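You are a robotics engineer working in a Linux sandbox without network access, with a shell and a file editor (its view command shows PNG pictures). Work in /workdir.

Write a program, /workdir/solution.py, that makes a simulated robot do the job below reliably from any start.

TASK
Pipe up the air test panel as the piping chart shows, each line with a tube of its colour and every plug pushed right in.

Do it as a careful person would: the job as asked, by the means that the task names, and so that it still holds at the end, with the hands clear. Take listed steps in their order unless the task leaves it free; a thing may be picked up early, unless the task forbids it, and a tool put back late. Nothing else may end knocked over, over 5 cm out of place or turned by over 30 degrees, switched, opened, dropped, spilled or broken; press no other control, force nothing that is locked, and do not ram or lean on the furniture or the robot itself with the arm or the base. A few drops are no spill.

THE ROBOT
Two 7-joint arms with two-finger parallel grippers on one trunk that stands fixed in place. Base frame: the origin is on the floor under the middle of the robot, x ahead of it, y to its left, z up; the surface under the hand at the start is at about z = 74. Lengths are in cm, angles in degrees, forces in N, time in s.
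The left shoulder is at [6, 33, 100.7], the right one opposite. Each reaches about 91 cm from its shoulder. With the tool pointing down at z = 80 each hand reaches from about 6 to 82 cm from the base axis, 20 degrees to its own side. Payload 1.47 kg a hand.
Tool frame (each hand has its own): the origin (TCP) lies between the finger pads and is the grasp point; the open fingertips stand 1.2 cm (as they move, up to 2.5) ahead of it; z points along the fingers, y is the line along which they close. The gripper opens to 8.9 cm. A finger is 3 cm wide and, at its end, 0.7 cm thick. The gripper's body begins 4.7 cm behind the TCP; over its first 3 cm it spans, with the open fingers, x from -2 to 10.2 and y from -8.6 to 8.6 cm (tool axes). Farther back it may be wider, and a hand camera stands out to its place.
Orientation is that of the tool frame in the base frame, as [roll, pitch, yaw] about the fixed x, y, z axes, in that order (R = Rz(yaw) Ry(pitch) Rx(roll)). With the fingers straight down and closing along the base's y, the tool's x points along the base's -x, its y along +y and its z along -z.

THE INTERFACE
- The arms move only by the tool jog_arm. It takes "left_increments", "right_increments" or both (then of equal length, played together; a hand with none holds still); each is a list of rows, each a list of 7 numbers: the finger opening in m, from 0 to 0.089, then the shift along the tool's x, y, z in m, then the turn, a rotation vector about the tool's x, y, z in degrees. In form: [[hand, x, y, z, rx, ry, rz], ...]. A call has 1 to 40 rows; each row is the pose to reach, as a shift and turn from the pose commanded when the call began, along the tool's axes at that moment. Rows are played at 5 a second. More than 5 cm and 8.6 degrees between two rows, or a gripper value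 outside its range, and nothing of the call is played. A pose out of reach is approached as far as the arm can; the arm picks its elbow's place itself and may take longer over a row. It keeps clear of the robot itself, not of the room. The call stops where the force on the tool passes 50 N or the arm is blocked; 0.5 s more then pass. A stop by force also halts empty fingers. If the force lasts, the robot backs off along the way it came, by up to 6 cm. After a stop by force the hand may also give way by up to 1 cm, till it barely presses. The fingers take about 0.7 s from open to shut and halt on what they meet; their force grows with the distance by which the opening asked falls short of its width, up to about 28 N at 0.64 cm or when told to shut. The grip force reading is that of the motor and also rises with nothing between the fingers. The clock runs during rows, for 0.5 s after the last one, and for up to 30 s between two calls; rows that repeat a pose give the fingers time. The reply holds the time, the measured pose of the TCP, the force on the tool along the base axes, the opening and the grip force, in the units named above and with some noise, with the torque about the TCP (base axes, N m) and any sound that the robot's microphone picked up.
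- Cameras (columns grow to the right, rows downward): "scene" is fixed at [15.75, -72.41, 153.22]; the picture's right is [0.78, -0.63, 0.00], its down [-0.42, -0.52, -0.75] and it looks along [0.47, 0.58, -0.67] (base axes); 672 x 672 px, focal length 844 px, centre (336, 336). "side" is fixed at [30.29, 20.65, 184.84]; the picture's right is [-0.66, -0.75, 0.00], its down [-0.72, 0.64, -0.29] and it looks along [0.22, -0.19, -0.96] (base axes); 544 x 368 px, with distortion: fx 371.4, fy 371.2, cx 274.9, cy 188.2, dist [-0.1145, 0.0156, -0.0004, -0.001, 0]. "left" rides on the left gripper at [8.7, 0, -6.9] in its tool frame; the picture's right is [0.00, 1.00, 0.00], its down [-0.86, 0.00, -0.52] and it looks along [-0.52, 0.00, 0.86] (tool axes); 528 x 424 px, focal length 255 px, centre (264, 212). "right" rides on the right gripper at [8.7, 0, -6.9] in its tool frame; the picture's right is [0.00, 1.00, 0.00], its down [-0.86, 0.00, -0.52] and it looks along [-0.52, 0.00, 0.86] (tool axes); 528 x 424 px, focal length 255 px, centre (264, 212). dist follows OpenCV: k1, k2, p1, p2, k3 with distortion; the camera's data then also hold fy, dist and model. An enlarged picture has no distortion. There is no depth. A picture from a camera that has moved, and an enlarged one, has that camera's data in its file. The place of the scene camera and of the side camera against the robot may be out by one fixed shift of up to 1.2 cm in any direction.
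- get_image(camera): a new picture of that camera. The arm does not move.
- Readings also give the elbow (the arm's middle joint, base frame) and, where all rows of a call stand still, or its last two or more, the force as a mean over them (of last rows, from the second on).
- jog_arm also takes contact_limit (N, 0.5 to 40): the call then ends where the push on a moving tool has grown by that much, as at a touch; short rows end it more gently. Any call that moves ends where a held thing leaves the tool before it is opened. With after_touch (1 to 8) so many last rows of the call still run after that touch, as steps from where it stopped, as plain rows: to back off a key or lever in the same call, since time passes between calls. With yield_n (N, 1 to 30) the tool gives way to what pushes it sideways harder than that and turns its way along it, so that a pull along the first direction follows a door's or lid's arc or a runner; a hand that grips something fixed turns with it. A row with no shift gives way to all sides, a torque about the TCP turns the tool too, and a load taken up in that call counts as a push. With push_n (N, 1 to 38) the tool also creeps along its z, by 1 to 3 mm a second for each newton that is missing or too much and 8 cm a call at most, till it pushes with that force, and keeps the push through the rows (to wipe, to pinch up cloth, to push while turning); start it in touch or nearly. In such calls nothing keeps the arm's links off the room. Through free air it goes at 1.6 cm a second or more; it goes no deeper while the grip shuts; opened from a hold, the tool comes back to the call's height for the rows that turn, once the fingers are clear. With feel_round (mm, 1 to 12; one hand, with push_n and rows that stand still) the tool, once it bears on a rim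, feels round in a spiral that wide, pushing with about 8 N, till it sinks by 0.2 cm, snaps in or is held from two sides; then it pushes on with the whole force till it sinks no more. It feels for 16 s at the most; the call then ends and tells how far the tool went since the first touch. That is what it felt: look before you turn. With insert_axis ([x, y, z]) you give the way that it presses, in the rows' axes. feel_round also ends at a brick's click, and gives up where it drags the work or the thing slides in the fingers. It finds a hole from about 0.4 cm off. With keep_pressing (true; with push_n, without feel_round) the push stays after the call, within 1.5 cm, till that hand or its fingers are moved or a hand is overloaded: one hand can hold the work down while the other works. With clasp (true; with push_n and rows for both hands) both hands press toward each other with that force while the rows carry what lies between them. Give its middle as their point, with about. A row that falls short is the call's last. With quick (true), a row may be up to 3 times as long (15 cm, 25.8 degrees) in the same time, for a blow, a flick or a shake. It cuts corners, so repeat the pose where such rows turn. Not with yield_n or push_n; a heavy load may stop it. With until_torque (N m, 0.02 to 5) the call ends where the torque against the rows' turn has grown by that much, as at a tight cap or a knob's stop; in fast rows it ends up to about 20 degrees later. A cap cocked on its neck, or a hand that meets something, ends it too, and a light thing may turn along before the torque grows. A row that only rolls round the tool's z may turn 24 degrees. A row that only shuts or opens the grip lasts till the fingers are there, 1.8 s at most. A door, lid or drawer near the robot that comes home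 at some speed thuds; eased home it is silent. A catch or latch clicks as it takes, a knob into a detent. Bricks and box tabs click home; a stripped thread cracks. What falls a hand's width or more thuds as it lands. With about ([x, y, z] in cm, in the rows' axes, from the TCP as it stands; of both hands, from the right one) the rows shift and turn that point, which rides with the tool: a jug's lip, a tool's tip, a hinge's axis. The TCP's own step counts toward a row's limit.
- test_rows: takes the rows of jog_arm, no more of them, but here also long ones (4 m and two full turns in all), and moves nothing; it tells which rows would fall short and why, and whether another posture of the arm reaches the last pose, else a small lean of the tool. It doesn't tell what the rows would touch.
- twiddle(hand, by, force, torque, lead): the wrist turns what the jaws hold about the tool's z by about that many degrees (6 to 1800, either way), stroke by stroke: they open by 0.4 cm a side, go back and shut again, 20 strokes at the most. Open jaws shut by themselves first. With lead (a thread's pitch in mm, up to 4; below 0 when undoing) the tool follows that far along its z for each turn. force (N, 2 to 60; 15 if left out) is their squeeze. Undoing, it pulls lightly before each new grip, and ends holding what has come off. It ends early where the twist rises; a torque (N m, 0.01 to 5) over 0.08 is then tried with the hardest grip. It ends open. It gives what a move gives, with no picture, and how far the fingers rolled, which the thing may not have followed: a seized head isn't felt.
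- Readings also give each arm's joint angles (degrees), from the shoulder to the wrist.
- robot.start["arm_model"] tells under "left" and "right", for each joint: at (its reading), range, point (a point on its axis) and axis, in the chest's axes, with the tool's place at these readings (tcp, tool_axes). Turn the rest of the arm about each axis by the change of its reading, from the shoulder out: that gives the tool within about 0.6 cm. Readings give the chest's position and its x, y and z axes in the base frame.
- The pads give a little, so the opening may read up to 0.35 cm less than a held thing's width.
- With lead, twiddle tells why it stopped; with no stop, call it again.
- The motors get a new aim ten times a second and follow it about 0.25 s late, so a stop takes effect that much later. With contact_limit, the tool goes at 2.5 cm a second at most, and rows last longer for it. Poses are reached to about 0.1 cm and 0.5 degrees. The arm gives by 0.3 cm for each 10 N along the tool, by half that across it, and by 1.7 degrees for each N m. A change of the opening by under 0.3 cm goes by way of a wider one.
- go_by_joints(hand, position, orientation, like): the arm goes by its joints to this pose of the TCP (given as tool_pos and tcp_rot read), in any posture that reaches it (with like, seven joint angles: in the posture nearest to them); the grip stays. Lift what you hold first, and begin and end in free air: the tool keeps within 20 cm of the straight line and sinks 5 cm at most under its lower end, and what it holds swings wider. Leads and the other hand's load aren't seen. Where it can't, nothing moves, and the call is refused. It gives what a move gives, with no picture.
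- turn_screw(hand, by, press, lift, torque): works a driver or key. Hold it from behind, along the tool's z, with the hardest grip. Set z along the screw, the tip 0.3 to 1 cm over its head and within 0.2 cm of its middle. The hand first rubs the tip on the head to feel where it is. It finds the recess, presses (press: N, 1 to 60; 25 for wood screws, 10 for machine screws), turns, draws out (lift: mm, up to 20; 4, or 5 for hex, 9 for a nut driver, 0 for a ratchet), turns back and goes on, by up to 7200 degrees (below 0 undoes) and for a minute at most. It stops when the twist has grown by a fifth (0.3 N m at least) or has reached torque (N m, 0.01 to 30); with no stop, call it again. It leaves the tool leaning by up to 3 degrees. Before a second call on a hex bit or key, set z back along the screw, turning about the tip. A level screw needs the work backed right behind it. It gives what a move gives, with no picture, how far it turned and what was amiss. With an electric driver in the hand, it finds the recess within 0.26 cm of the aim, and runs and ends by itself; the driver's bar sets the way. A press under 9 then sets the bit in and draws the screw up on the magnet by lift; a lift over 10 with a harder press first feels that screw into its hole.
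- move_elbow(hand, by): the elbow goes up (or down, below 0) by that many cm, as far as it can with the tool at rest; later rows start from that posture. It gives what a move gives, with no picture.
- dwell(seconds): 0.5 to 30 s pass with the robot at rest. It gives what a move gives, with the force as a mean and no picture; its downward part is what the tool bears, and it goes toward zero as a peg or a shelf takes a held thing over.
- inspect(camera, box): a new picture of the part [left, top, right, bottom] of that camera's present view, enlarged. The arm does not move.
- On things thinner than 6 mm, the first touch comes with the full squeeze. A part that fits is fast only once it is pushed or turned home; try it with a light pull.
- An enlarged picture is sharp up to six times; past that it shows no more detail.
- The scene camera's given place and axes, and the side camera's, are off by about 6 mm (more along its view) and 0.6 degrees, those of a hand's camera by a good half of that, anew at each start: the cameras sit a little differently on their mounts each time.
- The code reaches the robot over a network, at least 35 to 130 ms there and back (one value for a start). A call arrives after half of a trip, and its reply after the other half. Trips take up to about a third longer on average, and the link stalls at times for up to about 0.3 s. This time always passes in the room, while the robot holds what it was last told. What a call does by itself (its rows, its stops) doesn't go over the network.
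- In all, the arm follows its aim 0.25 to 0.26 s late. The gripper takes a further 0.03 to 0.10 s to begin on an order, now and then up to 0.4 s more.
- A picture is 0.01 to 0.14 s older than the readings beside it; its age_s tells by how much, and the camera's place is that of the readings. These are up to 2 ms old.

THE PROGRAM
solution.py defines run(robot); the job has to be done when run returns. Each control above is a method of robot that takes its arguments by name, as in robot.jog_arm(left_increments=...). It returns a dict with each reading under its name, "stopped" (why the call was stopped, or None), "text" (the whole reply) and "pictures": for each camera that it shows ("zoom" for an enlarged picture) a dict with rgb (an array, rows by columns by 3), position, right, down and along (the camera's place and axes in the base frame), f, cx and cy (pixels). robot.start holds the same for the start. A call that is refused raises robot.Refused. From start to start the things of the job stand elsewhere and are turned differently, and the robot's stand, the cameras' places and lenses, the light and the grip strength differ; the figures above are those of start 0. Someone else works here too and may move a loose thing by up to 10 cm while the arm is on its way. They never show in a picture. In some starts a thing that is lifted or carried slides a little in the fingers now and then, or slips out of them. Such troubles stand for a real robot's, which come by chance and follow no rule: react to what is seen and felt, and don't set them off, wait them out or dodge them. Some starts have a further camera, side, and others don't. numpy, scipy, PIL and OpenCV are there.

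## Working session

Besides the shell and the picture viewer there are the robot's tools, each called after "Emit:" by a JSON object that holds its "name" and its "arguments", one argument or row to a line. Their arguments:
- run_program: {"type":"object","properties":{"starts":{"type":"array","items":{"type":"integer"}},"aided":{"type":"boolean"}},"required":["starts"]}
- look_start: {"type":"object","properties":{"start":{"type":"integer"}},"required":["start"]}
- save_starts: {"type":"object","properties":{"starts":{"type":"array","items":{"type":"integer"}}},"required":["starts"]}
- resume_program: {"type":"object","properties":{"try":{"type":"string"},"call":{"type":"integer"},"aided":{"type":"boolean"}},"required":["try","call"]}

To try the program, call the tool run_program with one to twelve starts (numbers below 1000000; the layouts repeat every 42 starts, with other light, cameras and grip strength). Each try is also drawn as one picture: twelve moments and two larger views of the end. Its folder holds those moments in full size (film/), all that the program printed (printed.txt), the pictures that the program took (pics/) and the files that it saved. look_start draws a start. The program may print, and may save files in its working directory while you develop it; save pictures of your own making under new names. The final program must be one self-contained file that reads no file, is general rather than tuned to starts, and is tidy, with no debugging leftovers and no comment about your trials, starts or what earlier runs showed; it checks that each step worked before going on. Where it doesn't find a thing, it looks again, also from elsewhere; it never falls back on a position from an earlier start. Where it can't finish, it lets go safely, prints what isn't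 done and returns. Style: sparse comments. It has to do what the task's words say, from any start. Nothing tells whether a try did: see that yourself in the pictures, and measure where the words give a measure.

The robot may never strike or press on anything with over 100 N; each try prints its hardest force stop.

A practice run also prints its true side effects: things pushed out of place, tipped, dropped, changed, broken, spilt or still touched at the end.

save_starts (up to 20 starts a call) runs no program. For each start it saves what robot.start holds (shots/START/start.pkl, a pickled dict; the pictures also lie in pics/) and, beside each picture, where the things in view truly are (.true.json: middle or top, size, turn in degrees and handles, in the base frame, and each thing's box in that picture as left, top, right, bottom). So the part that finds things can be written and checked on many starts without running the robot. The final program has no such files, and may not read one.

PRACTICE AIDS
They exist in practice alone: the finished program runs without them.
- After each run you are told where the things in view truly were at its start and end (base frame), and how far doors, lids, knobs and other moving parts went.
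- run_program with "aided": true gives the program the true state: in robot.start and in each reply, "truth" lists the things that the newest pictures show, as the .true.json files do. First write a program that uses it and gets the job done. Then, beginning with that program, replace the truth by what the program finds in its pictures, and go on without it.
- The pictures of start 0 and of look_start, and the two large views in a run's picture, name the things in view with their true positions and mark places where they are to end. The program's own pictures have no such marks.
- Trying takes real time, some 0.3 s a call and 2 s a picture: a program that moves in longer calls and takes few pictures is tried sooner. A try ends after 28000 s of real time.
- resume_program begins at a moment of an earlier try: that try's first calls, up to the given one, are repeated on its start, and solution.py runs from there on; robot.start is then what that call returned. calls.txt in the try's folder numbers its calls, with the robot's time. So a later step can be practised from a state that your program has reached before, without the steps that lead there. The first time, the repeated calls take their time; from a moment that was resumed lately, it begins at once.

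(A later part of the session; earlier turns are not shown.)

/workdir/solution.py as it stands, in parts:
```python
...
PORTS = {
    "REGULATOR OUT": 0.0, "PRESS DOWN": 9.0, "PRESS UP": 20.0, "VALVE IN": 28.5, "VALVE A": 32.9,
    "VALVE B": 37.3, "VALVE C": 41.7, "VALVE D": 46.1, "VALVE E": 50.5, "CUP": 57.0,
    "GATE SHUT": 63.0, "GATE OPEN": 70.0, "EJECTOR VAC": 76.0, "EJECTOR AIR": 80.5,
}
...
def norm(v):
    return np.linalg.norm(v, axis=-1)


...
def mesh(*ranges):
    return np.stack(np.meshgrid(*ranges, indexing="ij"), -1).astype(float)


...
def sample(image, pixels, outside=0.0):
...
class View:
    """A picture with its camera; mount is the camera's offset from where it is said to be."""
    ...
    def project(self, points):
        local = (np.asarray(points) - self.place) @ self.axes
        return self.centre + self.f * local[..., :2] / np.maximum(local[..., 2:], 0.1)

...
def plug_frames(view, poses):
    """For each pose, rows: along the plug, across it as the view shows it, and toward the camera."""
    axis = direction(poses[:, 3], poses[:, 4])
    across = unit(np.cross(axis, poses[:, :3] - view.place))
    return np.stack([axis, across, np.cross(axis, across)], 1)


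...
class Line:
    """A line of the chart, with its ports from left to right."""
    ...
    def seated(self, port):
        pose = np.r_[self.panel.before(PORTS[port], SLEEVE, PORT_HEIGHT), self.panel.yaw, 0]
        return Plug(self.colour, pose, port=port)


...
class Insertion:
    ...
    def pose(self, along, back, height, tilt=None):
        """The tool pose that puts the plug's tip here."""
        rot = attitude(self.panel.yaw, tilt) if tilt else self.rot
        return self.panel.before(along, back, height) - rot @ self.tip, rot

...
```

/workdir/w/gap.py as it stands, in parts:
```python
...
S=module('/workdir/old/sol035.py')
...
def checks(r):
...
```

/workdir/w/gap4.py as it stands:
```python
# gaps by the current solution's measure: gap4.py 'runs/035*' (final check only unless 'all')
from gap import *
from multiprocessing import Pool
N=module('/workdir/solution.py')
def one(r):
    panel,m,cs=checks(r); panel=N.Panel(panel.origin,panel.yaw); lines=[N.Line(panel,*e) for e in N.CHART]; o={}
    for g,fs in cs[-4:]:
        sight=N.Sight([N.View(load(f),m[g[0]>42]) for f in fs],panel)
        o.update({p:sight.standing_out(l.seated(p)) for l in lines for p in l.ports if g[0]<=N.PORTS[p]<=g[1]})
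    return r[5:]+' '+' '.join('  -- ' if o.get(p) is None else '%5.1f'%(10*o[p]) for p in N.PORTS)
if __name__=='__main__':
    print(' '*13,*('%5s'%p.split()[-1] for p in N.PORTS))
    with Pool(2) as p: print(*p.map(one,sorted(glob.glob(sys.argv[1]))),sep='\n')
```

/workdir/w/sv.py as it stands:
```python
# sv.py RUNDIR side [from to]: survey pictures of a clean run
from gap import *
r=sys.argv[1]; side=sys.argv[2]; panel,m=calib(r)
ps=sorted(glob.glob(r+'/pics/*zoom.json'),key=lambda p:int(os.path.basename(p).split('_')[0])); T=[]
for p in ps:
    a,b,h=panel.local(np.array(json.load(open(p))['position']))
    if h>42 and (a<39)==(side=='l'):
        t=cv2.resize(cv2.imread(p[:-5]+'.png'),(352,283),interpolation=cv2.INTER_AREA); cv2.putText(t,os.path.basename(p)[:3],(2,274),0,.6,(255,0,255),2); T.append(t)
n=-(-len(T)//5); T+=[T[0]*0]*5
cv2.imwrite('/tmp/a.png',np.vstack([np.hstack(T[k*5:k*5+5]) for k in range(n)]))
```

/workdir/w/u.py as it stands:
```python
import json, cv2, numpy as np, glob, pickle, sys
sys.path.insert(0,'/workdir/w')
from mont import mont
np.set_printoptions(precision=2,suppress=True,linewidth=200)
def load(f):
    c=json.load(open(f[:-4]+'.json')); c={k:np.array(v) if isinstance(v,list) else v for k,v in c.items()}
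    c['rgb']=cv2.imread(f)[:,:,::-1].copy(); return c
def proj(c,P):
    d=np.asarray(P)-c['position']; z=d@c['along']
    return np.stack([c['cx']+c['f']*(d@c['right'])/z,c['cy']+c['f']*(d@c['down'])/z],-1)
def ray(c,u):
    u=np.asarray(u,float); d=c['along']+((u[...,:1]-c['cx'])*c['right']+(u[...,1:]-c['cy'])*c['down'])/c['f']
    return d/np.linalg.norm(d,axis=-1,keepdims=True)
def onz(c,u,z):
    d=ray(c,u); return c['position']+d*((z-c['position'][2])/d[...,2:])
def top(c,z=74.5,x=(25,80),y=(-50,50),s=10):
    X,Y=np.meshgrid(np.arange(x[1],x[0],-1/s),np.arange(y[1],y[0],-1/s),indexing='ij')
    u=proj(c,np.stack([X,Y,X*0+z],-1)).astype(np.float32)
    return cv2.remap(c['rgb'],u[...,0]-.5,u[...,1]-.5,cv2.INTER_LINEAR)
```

Emit:
{"name": "run_program", "arguments": {
  "starts": [3468,3511,3554,3600,3643,3686,3729,3772,3815,3858,3901,3946]
}}

```text
start 3468: the program ran to its end; ended at 975 s after 555 calls; force stops 0; side effects: none; picture: runs/037_start3468/film.png
truly, at the start (base frame, cm): black air tube middle [40.1, 15.6, 74.4]; black plug middle [52.1, 15.7, 74.7], turned -101.0 degrees; black plug middle [51.2, 11.0, 74.7], turned -101.0 degrees; white air tube middle [36.7, 37.7, 74.4]; white plug middle [48.6, 38.8, 74.7], turned -97.0 degrees; white plug middle [48.1, 34.0, 74.7], turned -97.0 degrees; blue air tube middle [45.3, -3.0, 74.4]; blue plug middle [57.3, -3.9, 74.7], turned -106.0 degrees; blue plug middle [56.0, -8.5, 74.7], turned -106.0 degrees; white air tube middle [44.4, -12.2, 74.4]; white plug middle [56.2, -14.4, 74.7], turned -112.0 degrees; white plug middle [54.4, -18.9, 74.7], turned -112.0 degrees; blue air tube middle [34.4, 22.7, 74.4]; blue plug middle [45.7, 26.8, 74.7], turned -82.0 degrees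; blue plug middle [46.4, 22.0, 74.7], turned -82.0 degrees; red air tube middle [36.5, -31.2, 74.4]
truly, at the end (base frame, cm): black air tube middle [51.5, 30.3, 77.2]; black plug middle [60.4, 44.4, 78.8], turned -88.0 degrees; black plug middle [60.4, 16.0, 78.8], turned -92.0 degrees; white air tube middle [49.1, 18.1, 77.1]; white plug middle [60.4, 24.5, 78.8], turned -90.0 degrees; white plug middle [60.4, 11.6, 78.8], turned -91.0 degrees; blue air tube middle [49.5, -10.0, 76.7]; blue plug middle [60.4, -1.6, 78.8], turned -90.0 degrees; blue plug middle [60.4, -18.5, 78.8], turned -90.0 degrees; white air tube middle [51.5, -11.3, 77.0]; white plug middle [60.4, 2.7, 78.8], turned -89.0 degrees; white plug middle [60.4, -25.5, 78.8], turned -92.0 degrees; blue air tube middle [51.4, 21.3, 77.4]; blue plug middle [60.4, 35.4, 78.8], turned -89.0 degrees; blue plug middle [60.4, 7.2, 78.8], turned -91.0 degrees; red air tube middle [51.7, -21.1, 77.8]
All seven lines are piped.

start 3511: the program ran to its end; ended at 1082 s after 639 calls; force stops 0; side effects: none; picture: runs/037_start3511/film.png
truly, at the start (base frame, cm): black air tube middle [45.7, 6.7, 74.4]; black plug middle [56.6, 10.7, 74.7], turned -73.0 degrees; black plug middle [58.0, 6.1, 74.7], turned -73.0 degrees; white air tube middle [42.5, 33.3, 74.4]; white plug middle [54.1, 36.5, 74.7], turned -86.0 degrees; white plug middle [54.4, 31.7, 74.7], turned -86.0 degrees; blue air tube middle [38.5, -9.0, 74.4]; blue plug middle [50.1, -5.9, 74.7], turned -87.0 degrees; blue plug middle [50.5, -10.6, 74.7], turned -86.0 degrees; white air tube middle [35.1, -17.9, 74.4]; white plug middle [47.3, -17.7, 74.7], turned -100.0 degrees; white plug middle [46.2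, -22.4, 74.7], turned -100.0 degrees; blue air tube middle [38.4, 25.1, 74.4]; blue plug middle [50.2, 22.8, 74.7], turned -113.0 degrees; blue plug middle [48.3, 18.3, 74.7], turned -113.0 degrees; red air tube middle [45.8, -27.7, 74.4]
truly, at the end (base frame, cm): black air tube middle [51.6, 25.6, 77.2]; black plug middle [60.4, 39.4, 78.8], turned -89.0 degrees; black plug middle [60.4, 11.0, 78.8], turned -91.0 degrees; white air tube middle [49.0, 13.1, 77.2]; white plug middle [60.4, 19.5, 78.8], turned -90.0 degrees; white plug middle [60.4, 6.6, 78.8], turned -90.0 degrees; blue air tube middle [49.5, -15.1, 76.6]; blue plug middle [60.4, -6.6, 78.8], turned -90.0 degrees; blue plug middle [60.4, -23.5, 78.8], turned -90.0 degrees; white air tube middle [51.3, -16.4, 77.7]; white plug middle [60.4, -2.3, 78.8], turned -88.0 degrees; white plug middle [60.4, -30.5, 78.8], turned -91.0 degrees; blue air tube middle [51.4, 16.4, 77.4]; blue plug middle [60.4, 30.4, 78.8], turned -88.0 degrees; blue plug middle [60.4, 2.2, 78.8], turned -91.0 degrees; red air tube middle [52.0, -26.0, 77.2]
All seven lines are piped.

start 3554: the program ran to its end; ended at 1015 s after 588 calls; force stops 0; side effects: none; picture: runs/037_start3554/film.png
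truly, at the start (base frame, cm): black air tube middle [48.3, 7.0, 74.6]; black plug middle [60.2, 7.3, 74.7], turned -101.0 degrees; black plug middle [59.5, 2.7, 74.7], turned -100.0 degrees; white air tube middle [51.3, 24.9, 74.4]; white plug middle [63.3, 25.8, 74.7], turned -97.0 degrees; white plug middle [62.7, 21.1, 74.7], turned -97.0 degrees; blue air tube middle [47.7, -16.3, 74.4]; blue plug middle [59.4, -13.5, 74.7], turned -88.0 degrees; blue plug middle [59.5, -18.3, 74.7], turned -88.0 degrees; white air tube middle [48.7, -27.7, 74.4]; white plug middle [60.5, -25.1, 74.7], turned -88.0 degrees; white plug middle [60.3, -29.3, 74.7], turned -85.0 degrees; blue air tube middle [38.9, 11.2, 74.4]; blue plug middle [50.2, 15.8, 74.7], turned -79.0 degrees; blue plug middle [50.8, 10.7, 75.0], turned -80.0 degrees; red air tube middle [39.2, -35.4, 74.5]
truly, at the end (base frame, cm): black air tube middle [56.5, 20.3, 77.1]; black plug middle [65.4, 34.4, 78.8], turned -89.0 degrees; black plug middle [65.4, 6.0, 78.8], turned -92.0 degrees; white air tube middle [54.1, 8.0, 77.1]; white plug middle [65.4, 14.5, 78.8], turned -90.0 degrees; white plug middle [65.4, 1.6, 78.8], turned -90.0 degrees; blue air tube middle [54.5, -20.0, 76.7]; blue plug middle [65.4, -11.6, 78.8], turned -89.0 degrees; blue plug middle [65.4, -28.5, 78.8], turned -90.0 degrees; white air tube middle [56.6, -21.4, 76.8]; white plug middle [65.4, -7.3, 78.8], turned -88.0 degrees; white plug middle [65.4, -35.5, 78.8], turned -92.0 degrees; blue air tube middle [56.4, 11.3, 77.3]; blue plug middle [65.4, 25.4, 78.8], turned -88.0 degrees; blue plug middle [65.4, -2.8, 78.8], turned -92.0 degrees; red air tube middle [57.0, -31.0, 77.8]
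All seven lines are piped.

start 3600: the program ran to its end; ended at 1033 s after 593 calls; force stops 0; side effects: none; picture: runs/037_start3600/film.png
truly, at the start (base frame, cm): black air tube middle [49.7, 17.5, 74.4]; black plug middle [61.6, 16.3, 74.7], turned -107.0 degrees; black plug middle [60.2, 11.7, 74.7], turned -107.0 degrees; white air tube middle [46.3, 38.9, 74.4]; white plug middle [58.0, 41.7, 74.7], turned -88.0 degrees; white plug middle [58.1, 36.9, 74.7], turned -88.0 degrees; blue air tube middle [45.3, -3.5, 74.4]; blue plug middle [57.3, -2.9, 74.7], turned -97.0 degrees; blue plug middle [56.9, -5.3, 74.7], turned -87.0 degrees; white air tube middle [42.5, -13.1, 74.5]; white plug middle [52.1, -7.2, 74.9], turned 129.0 degrees; white plug middle [53.7, -9.9, 74.7], turned 99.0 degrees; blue air tube middle [50.5, 27.0, 74.4]; blue plug middle [62.5, 26.7, 74.7], turned -103.0 degrees; blue plug middle [61.4, 22.0, 74.7], turned -103.0 degrees; red air tube middle [45.0, -23.7, 74.4]
truly, at the end (base frame, cm): black air tube middle [56.7, 29.3, 77.2]; black plug middle [65.4, 44.4, 78.8], turned -88.0 degrees; black plug middle [65.4, 16.0, 78.8], turned -91.0 degrees; white air tube middle [54.0, 18.1, 77.5]; white plug middle [65.4, 24.5, 78.8], turned -90.0 degrees; white plug middle [65.4, 11.6, 78.8], turned -91.0 degrees; blue air tube middle [54.5, -10.1, 76.6]; blue plug middle [65.4, -1.6, 78.8], turned -90.0 degrees; blue plug middle [65.4, -18.5, 78.8], turned -91.0 degrees; white air tube middle [56.4, -11.4, 77.8]; white plug middle [65.4, -25.5, 78.8], turned 89.0 degrees; white plug middle [65.4, 2.7, 78.8], turned 91.0 degrees; blue air tube middle [57.1, 22.4, 77.6]; blue plug middle [65.4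, 35.5, 78.8], turned -90.0 degrees; blue plug middle [65.4, 7.2, 78.8], turned -92.0 degrees; red air tube middle [56.9, -20.9, 77.8]
All seven lines are piped.

start 3643: the program ran to its end; ended at 1140 s after 637 calls; force stops 0; side effects: none; picture: runs/037_start3643/film.png
truly, at the start (base frame, cm): black air tube middle [48.7, 6.2, 74.4]; black plug middle [59.8, 10.8, 74.7], turned -79.0 degrees; black plug middle [60.7, 6.1, 74.7], turned -79.0 degrees; white air tube middle [54.8, 33.1, 74.4]; white plug middle [66.4, 36.2, 74.7], turned -87.0 degrees; white plug middle [66.7, 31.4, 74.7], turned -87.0 degrees; blue air tube middle [47.6, -11.1, 74.8]; blue plug middle [57.9, -4.7, 74.7], turned -71.0 degrees; blue plug middle [59.6, -10.4, 74.7], turned -73.0 degrees; white air tube middle [50.9, -11.7, 74.6]; white plug middle [62.5, -15.3, 74.7], turned -118.0 degrees; white plug middle [59.6, -20.2, 74.7], turned -123.0 degrees; blue air tube middle [50.4, 17.6, 74.4]; blue plug middle [61.5, 22.3, 74.7], turned -78.0 degrees; blue plug middle [62.5, 17.6, 74.7], turned -78.0 degrees; red air tube middle [55.2, -30.6, 74.4]
truly, at the end (base frame, cm): black air tube middle [61.5, 25.3, 77.2]; black plug middle [70.4, 39.4, 78.8], turned -88.0 degrees; black plug middle [70.4, 11.0, 78.8], turned -92.0 degrees; white air tube middle [59.1, 13.1, 77.1]; white plug middle [70.4, 19.5, 78.8], turned -90.0 degrees; white plug middle [70.4, 6.6, 78.8], turned -90.0 degrees; blue air tube middle [59.5, -15.2, 76.7]; blue plug middle [70.4, -6.7, 78.8], turned -89.0 degrees; blue plug middle [70.4, -23.5, 78.8], turned -91.0 degrees; white air tube middle [61.3, -16.4, 77.7]; white plug middle [70.4, -2.3, 78.8], turned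 -88.0 degrees; white plug middle [70.4, -30.5, 78.8], turned -92.0 degrees; blue air tube middle [61.4, 16.4, 77.3]; blue plug middle [70.4, 30.4, 78.8], turned -89.0 degrees; blue plug middle [70.4, 2.2, 78.8], turned -92.0 degrees; red air tube middle [62.0, -26.1, 77.4]
All seven lines are piped.

start 3686: the program ran to its end; ended at 1085 s after 653 calls; force stops 0; side effects: none; picture: runs/037_start3686/film.png
truly, at the start (base frame, cm): black air tube middle [38.3, 6.0, 74.4]; black plug middle [50.2, 7.6, 74.7], turned -94.0 degrees; black plug middle [49.8, 2.8, 74.7], turned -94.0 degrees; white air tube middle [47.0, 35.0, 74.4]; white plug middle [57.9, 30.0, 74.7], turned -126.0 degrees; white plug middle [55.1, 26.1, 74.7], turned -126.0 degrees; blue air tube middle [45.2, -11.8, 74.4]; blue plug middle [57.2, -12.6, 74.7], turned -105.0 degrees; blue plug middle [55.9, -17.2, 74.7], turned -106.0 degrees; white air tube middle [42.3, -22.6, 74.4]; white plug middle [54.3, -22.6, 74.7], turned -102.0 degrees; white plug middle [53.3, -27.3, 74.7], turned -102.0 degrees; blue air tube middle [34.6, 18.0, 74.4]; blue plug middle [46.6, 16.8, 74.7], turned -107.0 degrees; blue plug middle [45.2, 12.2, 74.7], turned -107.0 degrees; red air tube middle [32.1, -31.7, 74.4]
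truly, at the end (base frame, cm): black air tube middle [51.5, 20.3, 77.2]; black plug middle [60.4, 34.4, 78.8], turned -89.0 degrees; black plug middle [60.4, 6.0, 78.8], turned -92.0 degrees; white air tube middle [49.0, 8.1, 77.2]; white plug middle [60.4, 14.5, 78.8], turned -90.0 degrees; white plug middle [60.4, 1.6, 78.8], turned -91.0 degrees; blue air tube middle [49.4, -20.0, 76.8]; blue plug middle [60.4, -11.6, 78.8], turned -89.0 degrees; blue plug middle [60.4, -28.5, 78.8], turned -90.0 degrees; white air tube middle [51.5, -21.4, 77.0]; white plug middle [60.4, -7.3, 78.8], turned -88.0 degrees; white plug middle [60.4, -35.5, 78.8], turned -91.0 degrees; blue air tube middle [51.4, 11.4, 77.4]; blue plug middle [60.4, 25.4, 78.8], turned -89.0 degrees; blue plug middle [60.4, -2.8, 78.8], turned -92.0 degrees; red air tube middle [51.7, -31.1, 77.8]
All seven lines are piped.

start 3729: the program ran to its end; ended at 948 s after 555 calls; force stops 0; side effects: none; picture: runs/037_start3729/film.png
truly, at the start (base frame, cm): black air tube middle [53.0, 12.5, 74.4]; black plug middle [64.3, 16.3, 74.7], turned -83.0 degrees; black plug middle [64.9, 11.5, 74.7], turned -83.0 degrees; white air tube middle [53.9, 39.1, 74.4]; white plug middle [65.3, 43.0, 74.7], turned -83.0 degrees; white plug middle [65.9, 38.2, 74.7], turned -83.0 degrees; blue air tube middle [49.5, -1.0, 74.9]; blue plug middle [60.9, -3.2, 74.7], turned 82.0 degrees; blue plug middle [58.7, -7.8, 74.8], turned 49.0 degrees; white air tube middle [45.1, -13.6, 74.4]; white plug middle [56.6, -10.1, 74.7], turned -84.0 degrees; white plug middle [57.1, -14.9, 74.7], turned -84.0 degrees; blue air tube middle [49.0, 21.5, 74.4]; blue plug middle [59.8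, 26.7, 74.7], turned -76.0 degrees; blue plug middle [61.0, 22.1, 74.7], turned -76.0 degrees; red air tube middle [50.0, -31.9, 74.4]
truly, at the end (base frame, cm): black air tube middle [61.4, 30.2, 77.8]; black plug middle [70.4, 44.4, 78.8], turned -89.0 degrees; black plug middle [70.4, 16.0, 78.8], turned -91.0 degrees; white air tube middle [59.1, 18.0, 76.8]; white plug middle [70.4, 24.5, 78.8], turned -90.0 degrees; white plug middle [70.4, 11.6, 78.8], turned -90.0 degrees; blue air tube middle [59.5, -10.1, 76.8]; blue plug middle [70.4, -18.5, 78.8], turned 89.0 degrees; blue plug middle [70.4, -1.6, 78.8], turned 91.0 degrees; white air tube middle [61.3, -11.3, 77.8]; white plug middle [70.4, 2.7, 78.8], turned -89.0 degrees; white plug middle [70.4, -25.5, 78.8], turned -92.0 degrees; blue air tube middle [61.4, 21.3, 77.2]; blue plug middle [70.4, 35.4, 78.8], turned -89.0 degrees; blue plug middle [70.4, 7.2, 78.8], turned -92.0 degrees; red air tube middle [61.9, -20.9, 77.9]
All seven lines are piped.

start 3772: the program ran to its end; ended at 1158 s after 673 calls; force stops 0; side effects: none; picture: runs/037_start3772/film.png
truly, at the start (base frame, cm): black air tube middle [35.3, 13.9, 74.5]; black plug middle [43.4, 24.1, 74.7], turned -52.0 degrees; black plug middle [48.3, 12.5, 74.7], turned -84.0 degrees; white air tube middle [42.9, 45.3, 74.4]; white plug middle [54.1, 41.0, 74.7], turned -122.0 degrees; white plug middle [51.6, 37.0, 74.7], turned -122.0 degrees; blue air tube middle [37.4, -6.3, 74.5]; blue plug middle [48.2, -10.0, 74.8], turned -118.0 degrees; blue plug middle [49.0, -7.0, 74.7], turned -86.0 degrees; white air tube middle [44.1, -10.4, 74.4]; white plug middle [56.0, -7.7, 74.7], turned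 -96.0 degrees; white plug middle [55.5, -12.5, 74.7], turned -96.0 degrees; blue air tube middle [46.7, 17.6, 74.4]; blue plug middle [58.8, 15.9, 74.7], turned -109.0 degrees; blue plug middle [56.7, 11.1, 74.7], turned -110.0 degrees; red air tube middle [42.8, -28.1, 74.4]
truly, at the end (base frame, cm): black air tube middle [51.5, 30.3, 77.4]; black plug middle [60.4, 44.4, 78.8], turned -89.0 degrees; black plug middle [60.4, 16.0, 78.8], turned -92.0 degrees; white air tube middle [49.0, 18.1, 77.2]; white plug middle [60.4, 24.5, 78.8], turned -90.0 degrees; white plug middle [60.4, 11.6, 78.8], turned -90.0 degrees; blue air tube middle [49.3, -10.2, 77.4]; blue plug middle [60.4, -1.6, 78.8], turned -89.0 degrees; blue plug middle [60.4, -18.5, 78.8], turned -90.0 degrees; white air tube middle [51.5, -11.6, 77.2]; white plug middle [60.4, 2.7, 78.8], turned -89.0 degrees; white plug middle [60.4, -25.5, 78.8], turned -92.0 degrees; blue air tube middle [51.5, 21.3, 77.0]; blue plug middle [60.4, 35.4, 78.8], turned -88.0 degrees; blue plug middle [60.4, 7.2, 78.8], turned -92.0 degrees; red air tube middle [52.0, -21.1, 77.3]
PRESS UP: a finger landed on something; looking again.
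All seven lines are piped.

start 3815: the program ran to its end; ended at 1191 s after 698 calls; force stops 0; side effects: none; picture: runs/037_start3815/film.png
truly, at the start (base frame, cm): black air tube middle [55.1, 5.5, 74.4]; black plug middle [67.0, 7.2, 74.7], turned -94.0 degrees; black plug middle [66.7, 2.4, 74.7], turned -94.0 degrees; white air tube middle [48.3, 32.1, 74.5]; white plug middle [59.6, 31.9, 74.9], turned 97.0 degrees; white plug middle [59.2, 28.0, 74.7], turned 64.0 degrees; blue air tube middle [54.0, -14.1, 74.4]; blue plug middle [65.9, -12.2, 74.7], turned -93.0 degrees; blue plug middle [65.6, -17.0, 74.7], turned -92.0 degrees; white air tube middle [49.6, -27.8, 74.4]; white plug middle [61.2, -24.5, 74.7], turned -85.0 degrees; white plug middle [61.6, -29.3, 74.7], turned -85.0 degrees; blue air tube middle [49.7, 17.8, 74.4]; blue plug middle [61.3, 16.2, 74.7], turned -110.0 degrees; blue plug middle [60.5, 12.4, 74.7], turned -107.0 degrees; red air tube middle [49.4, -41.1, 74.4]
truly, at the end (base frame, cm): black air tube middle [61.4, 20.2, 77.6]; black plug middle [70.4, 34.4, 78.8], turned -88.0 degrees; black plug middle [70.4, 6.0, 78.8], turned -92.0 degrees; white air tube middle [59.0, 8.1, 77.5]; white plug middle [70.4, 1.6, 78.8], turned 89.0 degrees; white plug middle [70.4, 14.5, 78.8], turned 90.0 degrees; blue air tube middle [59.5, -20.1, 76.7]; blue plug middle [70.4, -11.7, 78.8], turned -89.0 degrees; blue plug middle [70.4, -28.5, 78.8], turned -90.0 degrees; white air tube middle [61.5, -21.1, 76.9]; white plug middle [70.4, -7.3, 78.8], turned -89.0 degrees; white plug middle [70.4, -35.5, 78.8], turned -92.0 degrees; blue air tube middle [61.4, 11.3, 77.3]; blue plug middle [70.4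, 25.4, 78.8], turned -88.0 degrees; blue plug middle [70.4, -2.8, 78.8], turned -92.0 degrees; red air tube middle [61.8, -31.1, 77.8]
All seven lines are piped.

start 3858: the program ran to its end; ended at 1096 s after 647 calls; force stops 0; side effects: none; picture: runs/037_start3858/film.png
truly, at the start (base frame, cm): black air tube middle [40.3, 21.5, 74.4]; black plug middle [52.2, 22.8, 74.7], turned -95.0 degrees; black plug middle [51.8, 18.0, 74.7], turned -95.0 degrees; white air tube middle [34.6, 35.2, 74.4]; white plug middle [44.2, 42.4, 74.7], turned -64.0 degrees; white plug middle [46.2, 38.1, 74.7], turned -64.0 degrees; blue air tube middle [37.1, -0.4, 74.4]; blue plug middle [49.1, 0.5, 74.7], turned -97.0 degrees; blue plug middle [48.5, -4.3, 74.7], turned -97.0 degrees; white air tube middle [42.5, -11.6, 74.4]; white plug middle [54.2, -9.1, 74.7], turned -89.0 degrees; white plug middle [54.3, -13.9, 74.7], turned -89.0 degrees; blue air tube middle [45.1, 35.8, 75.0]; blue plug middle [56.8, 34.6, 74.7], turned -106.0 degrees; blue plug middle [55.5, 30.0, 74.7], turned -106.0 degrees; red air tube middle [43.0, -25.0, 74.4]
truly, at the end (base frame, cm): black air tube middle [51.5, 35.2, 77.3]; black plug middle [60.4, 49.5, 78.8], turned -89.0 degrees; black plug middle [60.4, 21.0, 78.8], turned -91.0 degrees; white air tube middle [49.0, 23.1, 77.2]; white plug middle [60.4, 29.5, 78.8], turned -90.0 degrees; white plug middle [60.4, 16.6, 78.8], turned -90.0 degrees; blue air tube middle [49.5, -5.1, 76.7]; blue plug middle [60.4, 3.4, 78.8], turned -89.0 degrees; blue plug middle [60.4, -13.5, 78.8], turned -91.0 degrees; white air tube middle [51.3, -6.4, 77.7]; white plug middle [60.4, 7.7, 78.8], turned -88.0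 degrees; white plug middle [60.4, -20.5, 78.8], turned -92.0 degrees; blue air tube middle [51.2, 26.5, 77.4]; blue plug middle [60.4, 40.4, 78.8], turned -88.0 degrees; blue plug middle [60.4, 12.2, 78.8], turned -92.0 degrees; red air tube middle [52.0, -16.1, 77.5]
All seven lines are piped.

start 3901: the program ran to its end; ended at 1127 s after 665 calls; force stops 0; side effects: none; picture: runs/037_start3901/film.png
truly, at the start (base frame, cm): black air tube middle [45.7, 10.0, 74.4]; black plug middle [57.4, 12.9, 74.7], turned -87.0 degrees; black plug middle [57.6, 8.1, 74.7], turned -87.0 degrees; white air tube middle [43.9, 27.6, 74.4]; white plug middle [53.4, 34.9, 74.7], turned -64.0 degrees; white plug middle [55.5, 30.6, 74.7], turned -64.0 degrees; blue air tube middle [36.9, -6.4, 74.6]; blue plug middle [48.8, -6.6, 74.7], turned -103.0 degrees; blue plug middle [48.1, -11.0, 74.7], turned -101.0 degrees; white air tube middle [35.4, -20.8, 74.4]; white plug middle [46.4, -16.0, 74.7], turned -78.0 degrees; white plug middle [47.4, -20.7, 74.7], turned -78.0 degrees; blue air tube middle [39.1, 17.5, 74.4]; blue plug middle [50.5, 21.2, 74.7], turned -84.0 degrees; blue plug middle [51.1, 16.5, 74.7], turned -84.0 degrees; red air tube middle [45.6, -40.2, 74.4]
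truly, at the end (base frame, cm): black air tube middle [51.4, 25.2, 77.4]; black plug middle [60.4, 39.4, 78.8], turned -88.0 degrees; black plug middle [60.4, 11.0, 78.8], turned -92.0 degrees; white air tube middle [49.0, 13.1, 77.3]; white plug middle [60.4, 19.5, 78.8], turned -90.0 degrees; white plug middle [60.4, 6.6, 78.8], turned -90.0 degrees; blue air tube middle [49.5, -15.1, 76.6]; blue plug middle [60.4, -6.6, 78.8], turned -90.0 degrees; blue plug middle [60.4, -23.5, 78.8], turned -91.0 degrees; white air tube middle [51.3, -16.3, 77.6]; white plug middle [60.4, -2.3, 78.8], turned -89.0 degrees; white plug middle [60.4, -30.5, 78.8], turned -91.0 degrees; blue air tube middle [51.4, 16.3, 77.1]; blue plug middle [60.4, 30.4, 78.8], turned -88.0 degrees; blue plug middle [60.4, 2.2, 78.8], turned -92.0 degrees; red air tube middle [51.9, -25.9, 77.8]
VALVE C: the plug stands 3.4 mm out; pushing it again.
REGULATOR OUT: the plug stands 7.9 mm out; pushing it again.
VALVE IN: the plug stands 1.6 mm out; pushing it again.
All seven lines are piped.

start 3946: the program ran to its end; ended at 1194 s after 684 calls; force stops 0; side effects: none; picture: runs/037_start3946/film.png
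truly, at the start (base frame, cm): black air tube middle [49.4, 4.5, 74.4]; black plug middle [61.3, 6.3, 74.7], turned -93.0 degrees; black plug middle [61.1, 1.5, 74.7], turned -93.0 degrees; white air tube middle [43.2, 21.3, 74.9]; white plug middle [52.8, 28.3, 74.7], turned -63.0 degrees; white plug middle [54.2, 25.5, 74.7], turned -60.0 degrees; blue air tube middle [50.2, -14.4, 74.5]; blue plug middle [62.0, -11.7, 74.7], turned -90.0 degrees; blue plug middle [62.0, -16.5, 74.7], turned -90.0 degrees; white air tube middle [37.6, -18.6, 74.4]; white plug middle [49.3, -16.2, 74.7], turned -90.0 degrees; white plug middle [49.4, -21.0, 74.7], turned -90.0 degrees; blue air tube middle [47.0, 19.7, 74.4]; blue plug middle [58.8, 16.8, 74.7], turned -115.0 degrees; blue plug middle [56.4, 12.1, 74.7], turned -118.0 degrees; red air tube middle [50.3, -38.0, 74.4]
truly, at the end (base frame, cm): black air tube middle [56.5, 20.2, 77.2]; black plug middle [65.4, 34.4, 78.8], turned -89.0 degrees; black plug middle [65.4, 6.0, 78.8], turned -91.0 degrees; white air tube middle [54.0, 8.1, 77.0]; white plug middle [65.4, 14.5, 78.8], turned -90.0 degrees; white plug middle [65.4, 1.6, 78.7], turned -90.0 degrees; blue air tube middle [54.5, -20.2, 76.5]; blue plug middle [65.4, -11.6, 78.8], turned -89.0 degrees; blue plug middle [65.4, -28.5, 78.8], turned -91.0 degrees; white air tube middle [56.3, -21.4, 77.7]; white plug middle [65.4, -7.3, 78.8], turned -89.0 degrees; white plug middle [65.4, -35.5, 78.8], turned -92.0 degrees; blue air tube middle [56.4, 11.4, 77.2]; blue plug middle [65.4, 25.4, 78.8], turned -88.0 degrees; blue plug middle [65.4, -2.8, 78.8], turned -92.0 degrees; red air tube middle [56.9, -31.0, 77.7]
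All seven lines are piped.
```

```bash
cd /workdir && ./py w/gap4.py 'runs/037*'; ./py - <<'EOF'
from gap import *
rows=[]
for r in sorted(glob.glob('runs/037*')):
    panel,m,cs=checks(r); lines=[S.Line(panel,*e) for e in S.CHART]; T={}
    for g,fs in cs[-4:]:
        V=[S.View(load(f),m[g[0]>42]) for f in fs]
        for l in lines:
            for p in l.ports:
                if g[0]<=S.PORTS[p]<=g[1]:
                    pl=l.seated(p); v=min(V,key=lambda v:S.norm(v.place-pl.middle))
                    sp=S.mesh(np.arange(2.4,-2.1,-.025),np.arange(1.4,-1.4,-.025)); a,s=sp.reshape(-1,2).T
                    loc=np.stack([a,s,np.sqrt(np.maximum(.49-s*s,0))],-1)
                    T[p]=S.sample(v.rgb,v.project(pl.middle+loc@S.plug_frames(v,pl.pose[None])[0]).reshape(sp.shape))
    row=np.hstack([T[p] for p in S.PORTS]).copy(); cv2.putText(row,r[-4:],(2,14),0,.5,(255,0,255),2); rows.append(row)
cv2.imwrite('/tmp/end0.png',np.vstack(rows[:6])[:,:,::-1]); cv2.imwrite('/tmp/end1.png',np.vstack(rows[6:])[:,:,::-1])
EOF
./py w/sv.py runs/037_start3901 l; ./py w/gap.py 'runs/037_start3901'; md5sum solution.py runs/037_start3901/solution.py
```

```text
                OUT  DOWN    UP    IN     A     B     C     D     E   CUP  SHUT  OPEN   VAC   AIR
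037_start3468   0.1   0.0  -0.3   0.3  -0.2  -0.1  -0.2   0.0   0.2   0.1   0.0   0.1   0.0   0.2
037_start3511  -0.2  -0.1  -0.3   0.1  -0.3   0.0   0.0   0.3   0.2   0.1   0.0   0.1   0.3   0.4
037_start3554  -0.1   0.0  -0.3   0.1  -0.3  -0.1  -0.2   0.0   0.2   0.1  -0.2   0.0   0.0   0.2
037_start3600   0.1   0.2  -0.5   0.3  -0.3   0.3  -0.3   0.2   0.2   0.4   0.1   0.0   0.0   0.2
037_start3643   0.0   0.0  -0.2   0.3  -0.2   0.1   0.0   0.0   0.1   0.0   0.3   0.1   0.0   0.2
037_start3686   0.0   0.1  -0.4   0.5  -0.2   0.2  -0.2   0.2   0.5   0.2   0.2   0.1   0.2   0.3
037_start3729   0.0  -0.1  -0.4   0.0  -0.3   0.1  -0.2  -0.2   0.0   0.4  -0.2  -0.2  -0.1   0.0
037_start3772   0.3   0.0  -0.3  -0.1  -0.4  -0.1  -0.2   0.0   0.2   0.2   0.2   0.1   0.2   0.3
037_start3815   0.0   0.1  -0.1   0.4  -0.3  -0.1  -0.3   0.1   0.3   0.5   0.2   0.1   0.3   0.3
037_start3858   0.2   0.3  -0.2   0.2  -0.1   0.3   0.0   0.3   0.3   0.0   0.2   0.1   0.3   0.2
037_start3901   0.3   0.4  -0.2   0.4  -0.2   0.3  -0.2   0.0   0.2   0.0   0.0   0.0   0.1   0.3
037_start3946   0.1   0.1  -0.3   0.0   0.1   0.4  -0.2  -0.1   0.1   0.0   0.1  -0.2  -0.1   0.0
runs/037_start3901 [61.12 39.48 78.75]
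   195_zoom.png {'IN': None, 'A': None, 'B': None, 'C': 0.32}
   215_zoom.png {'IN': None, 'A': None, 'B': None, 'C': 0.04}
   220_zoom.png {'D': -0.08, 'SHUT': -0.08, 'E': None, 'CUP': None}
   561_zoom.png {'OUT': 0.68, 'UP': None, 'DOWN': -0.04}
   582_zoom.png {'OUT': -0.04, 'UP': None, 'DOWN': -0.04}
   587_zoom.png {'IN': 0.12, 'A': None, 'B': 0.0, 'C': 0.04}
   605_zoom.png {'OUT': -0.04, 'UP': None, 'DOWN': -0.04}
   609_zoom.png {'IN': -0.04, 'A': None, 'B': -0.04, 'C': 0.0}
   614_zoom.png {'D': -0.08, 'SHUT': -0.12, 'E': -0.08, 'CUP': -0.08}
   618_zoom.png {'OPEN': 0.0, 'AIR': -0.08, 'VAC': -0.04}
   705_zoom.png {'OUT': -0.04, 'UP': 0.0, 'DOWN': -0.04}
   709_zoom.png {'IN': -0.04, 'A': 0.0, 'B': -0.04, 'C': 0.0}
   714_zoom.png {'D': -0.08, 'SHUT': -0.12, 'E': -0.08, 'CUP': -0.08}
   718_zoom.png {'OPEN': -0.08, 'AIR': -0.04, 'VAC': -0.04}
0c875fcfe21b824cbf0b2442e3c4b463  solution.py
0c875fcfe21b824cbf0b2442e3c4b463  runs/037_start3901/solution.py
```

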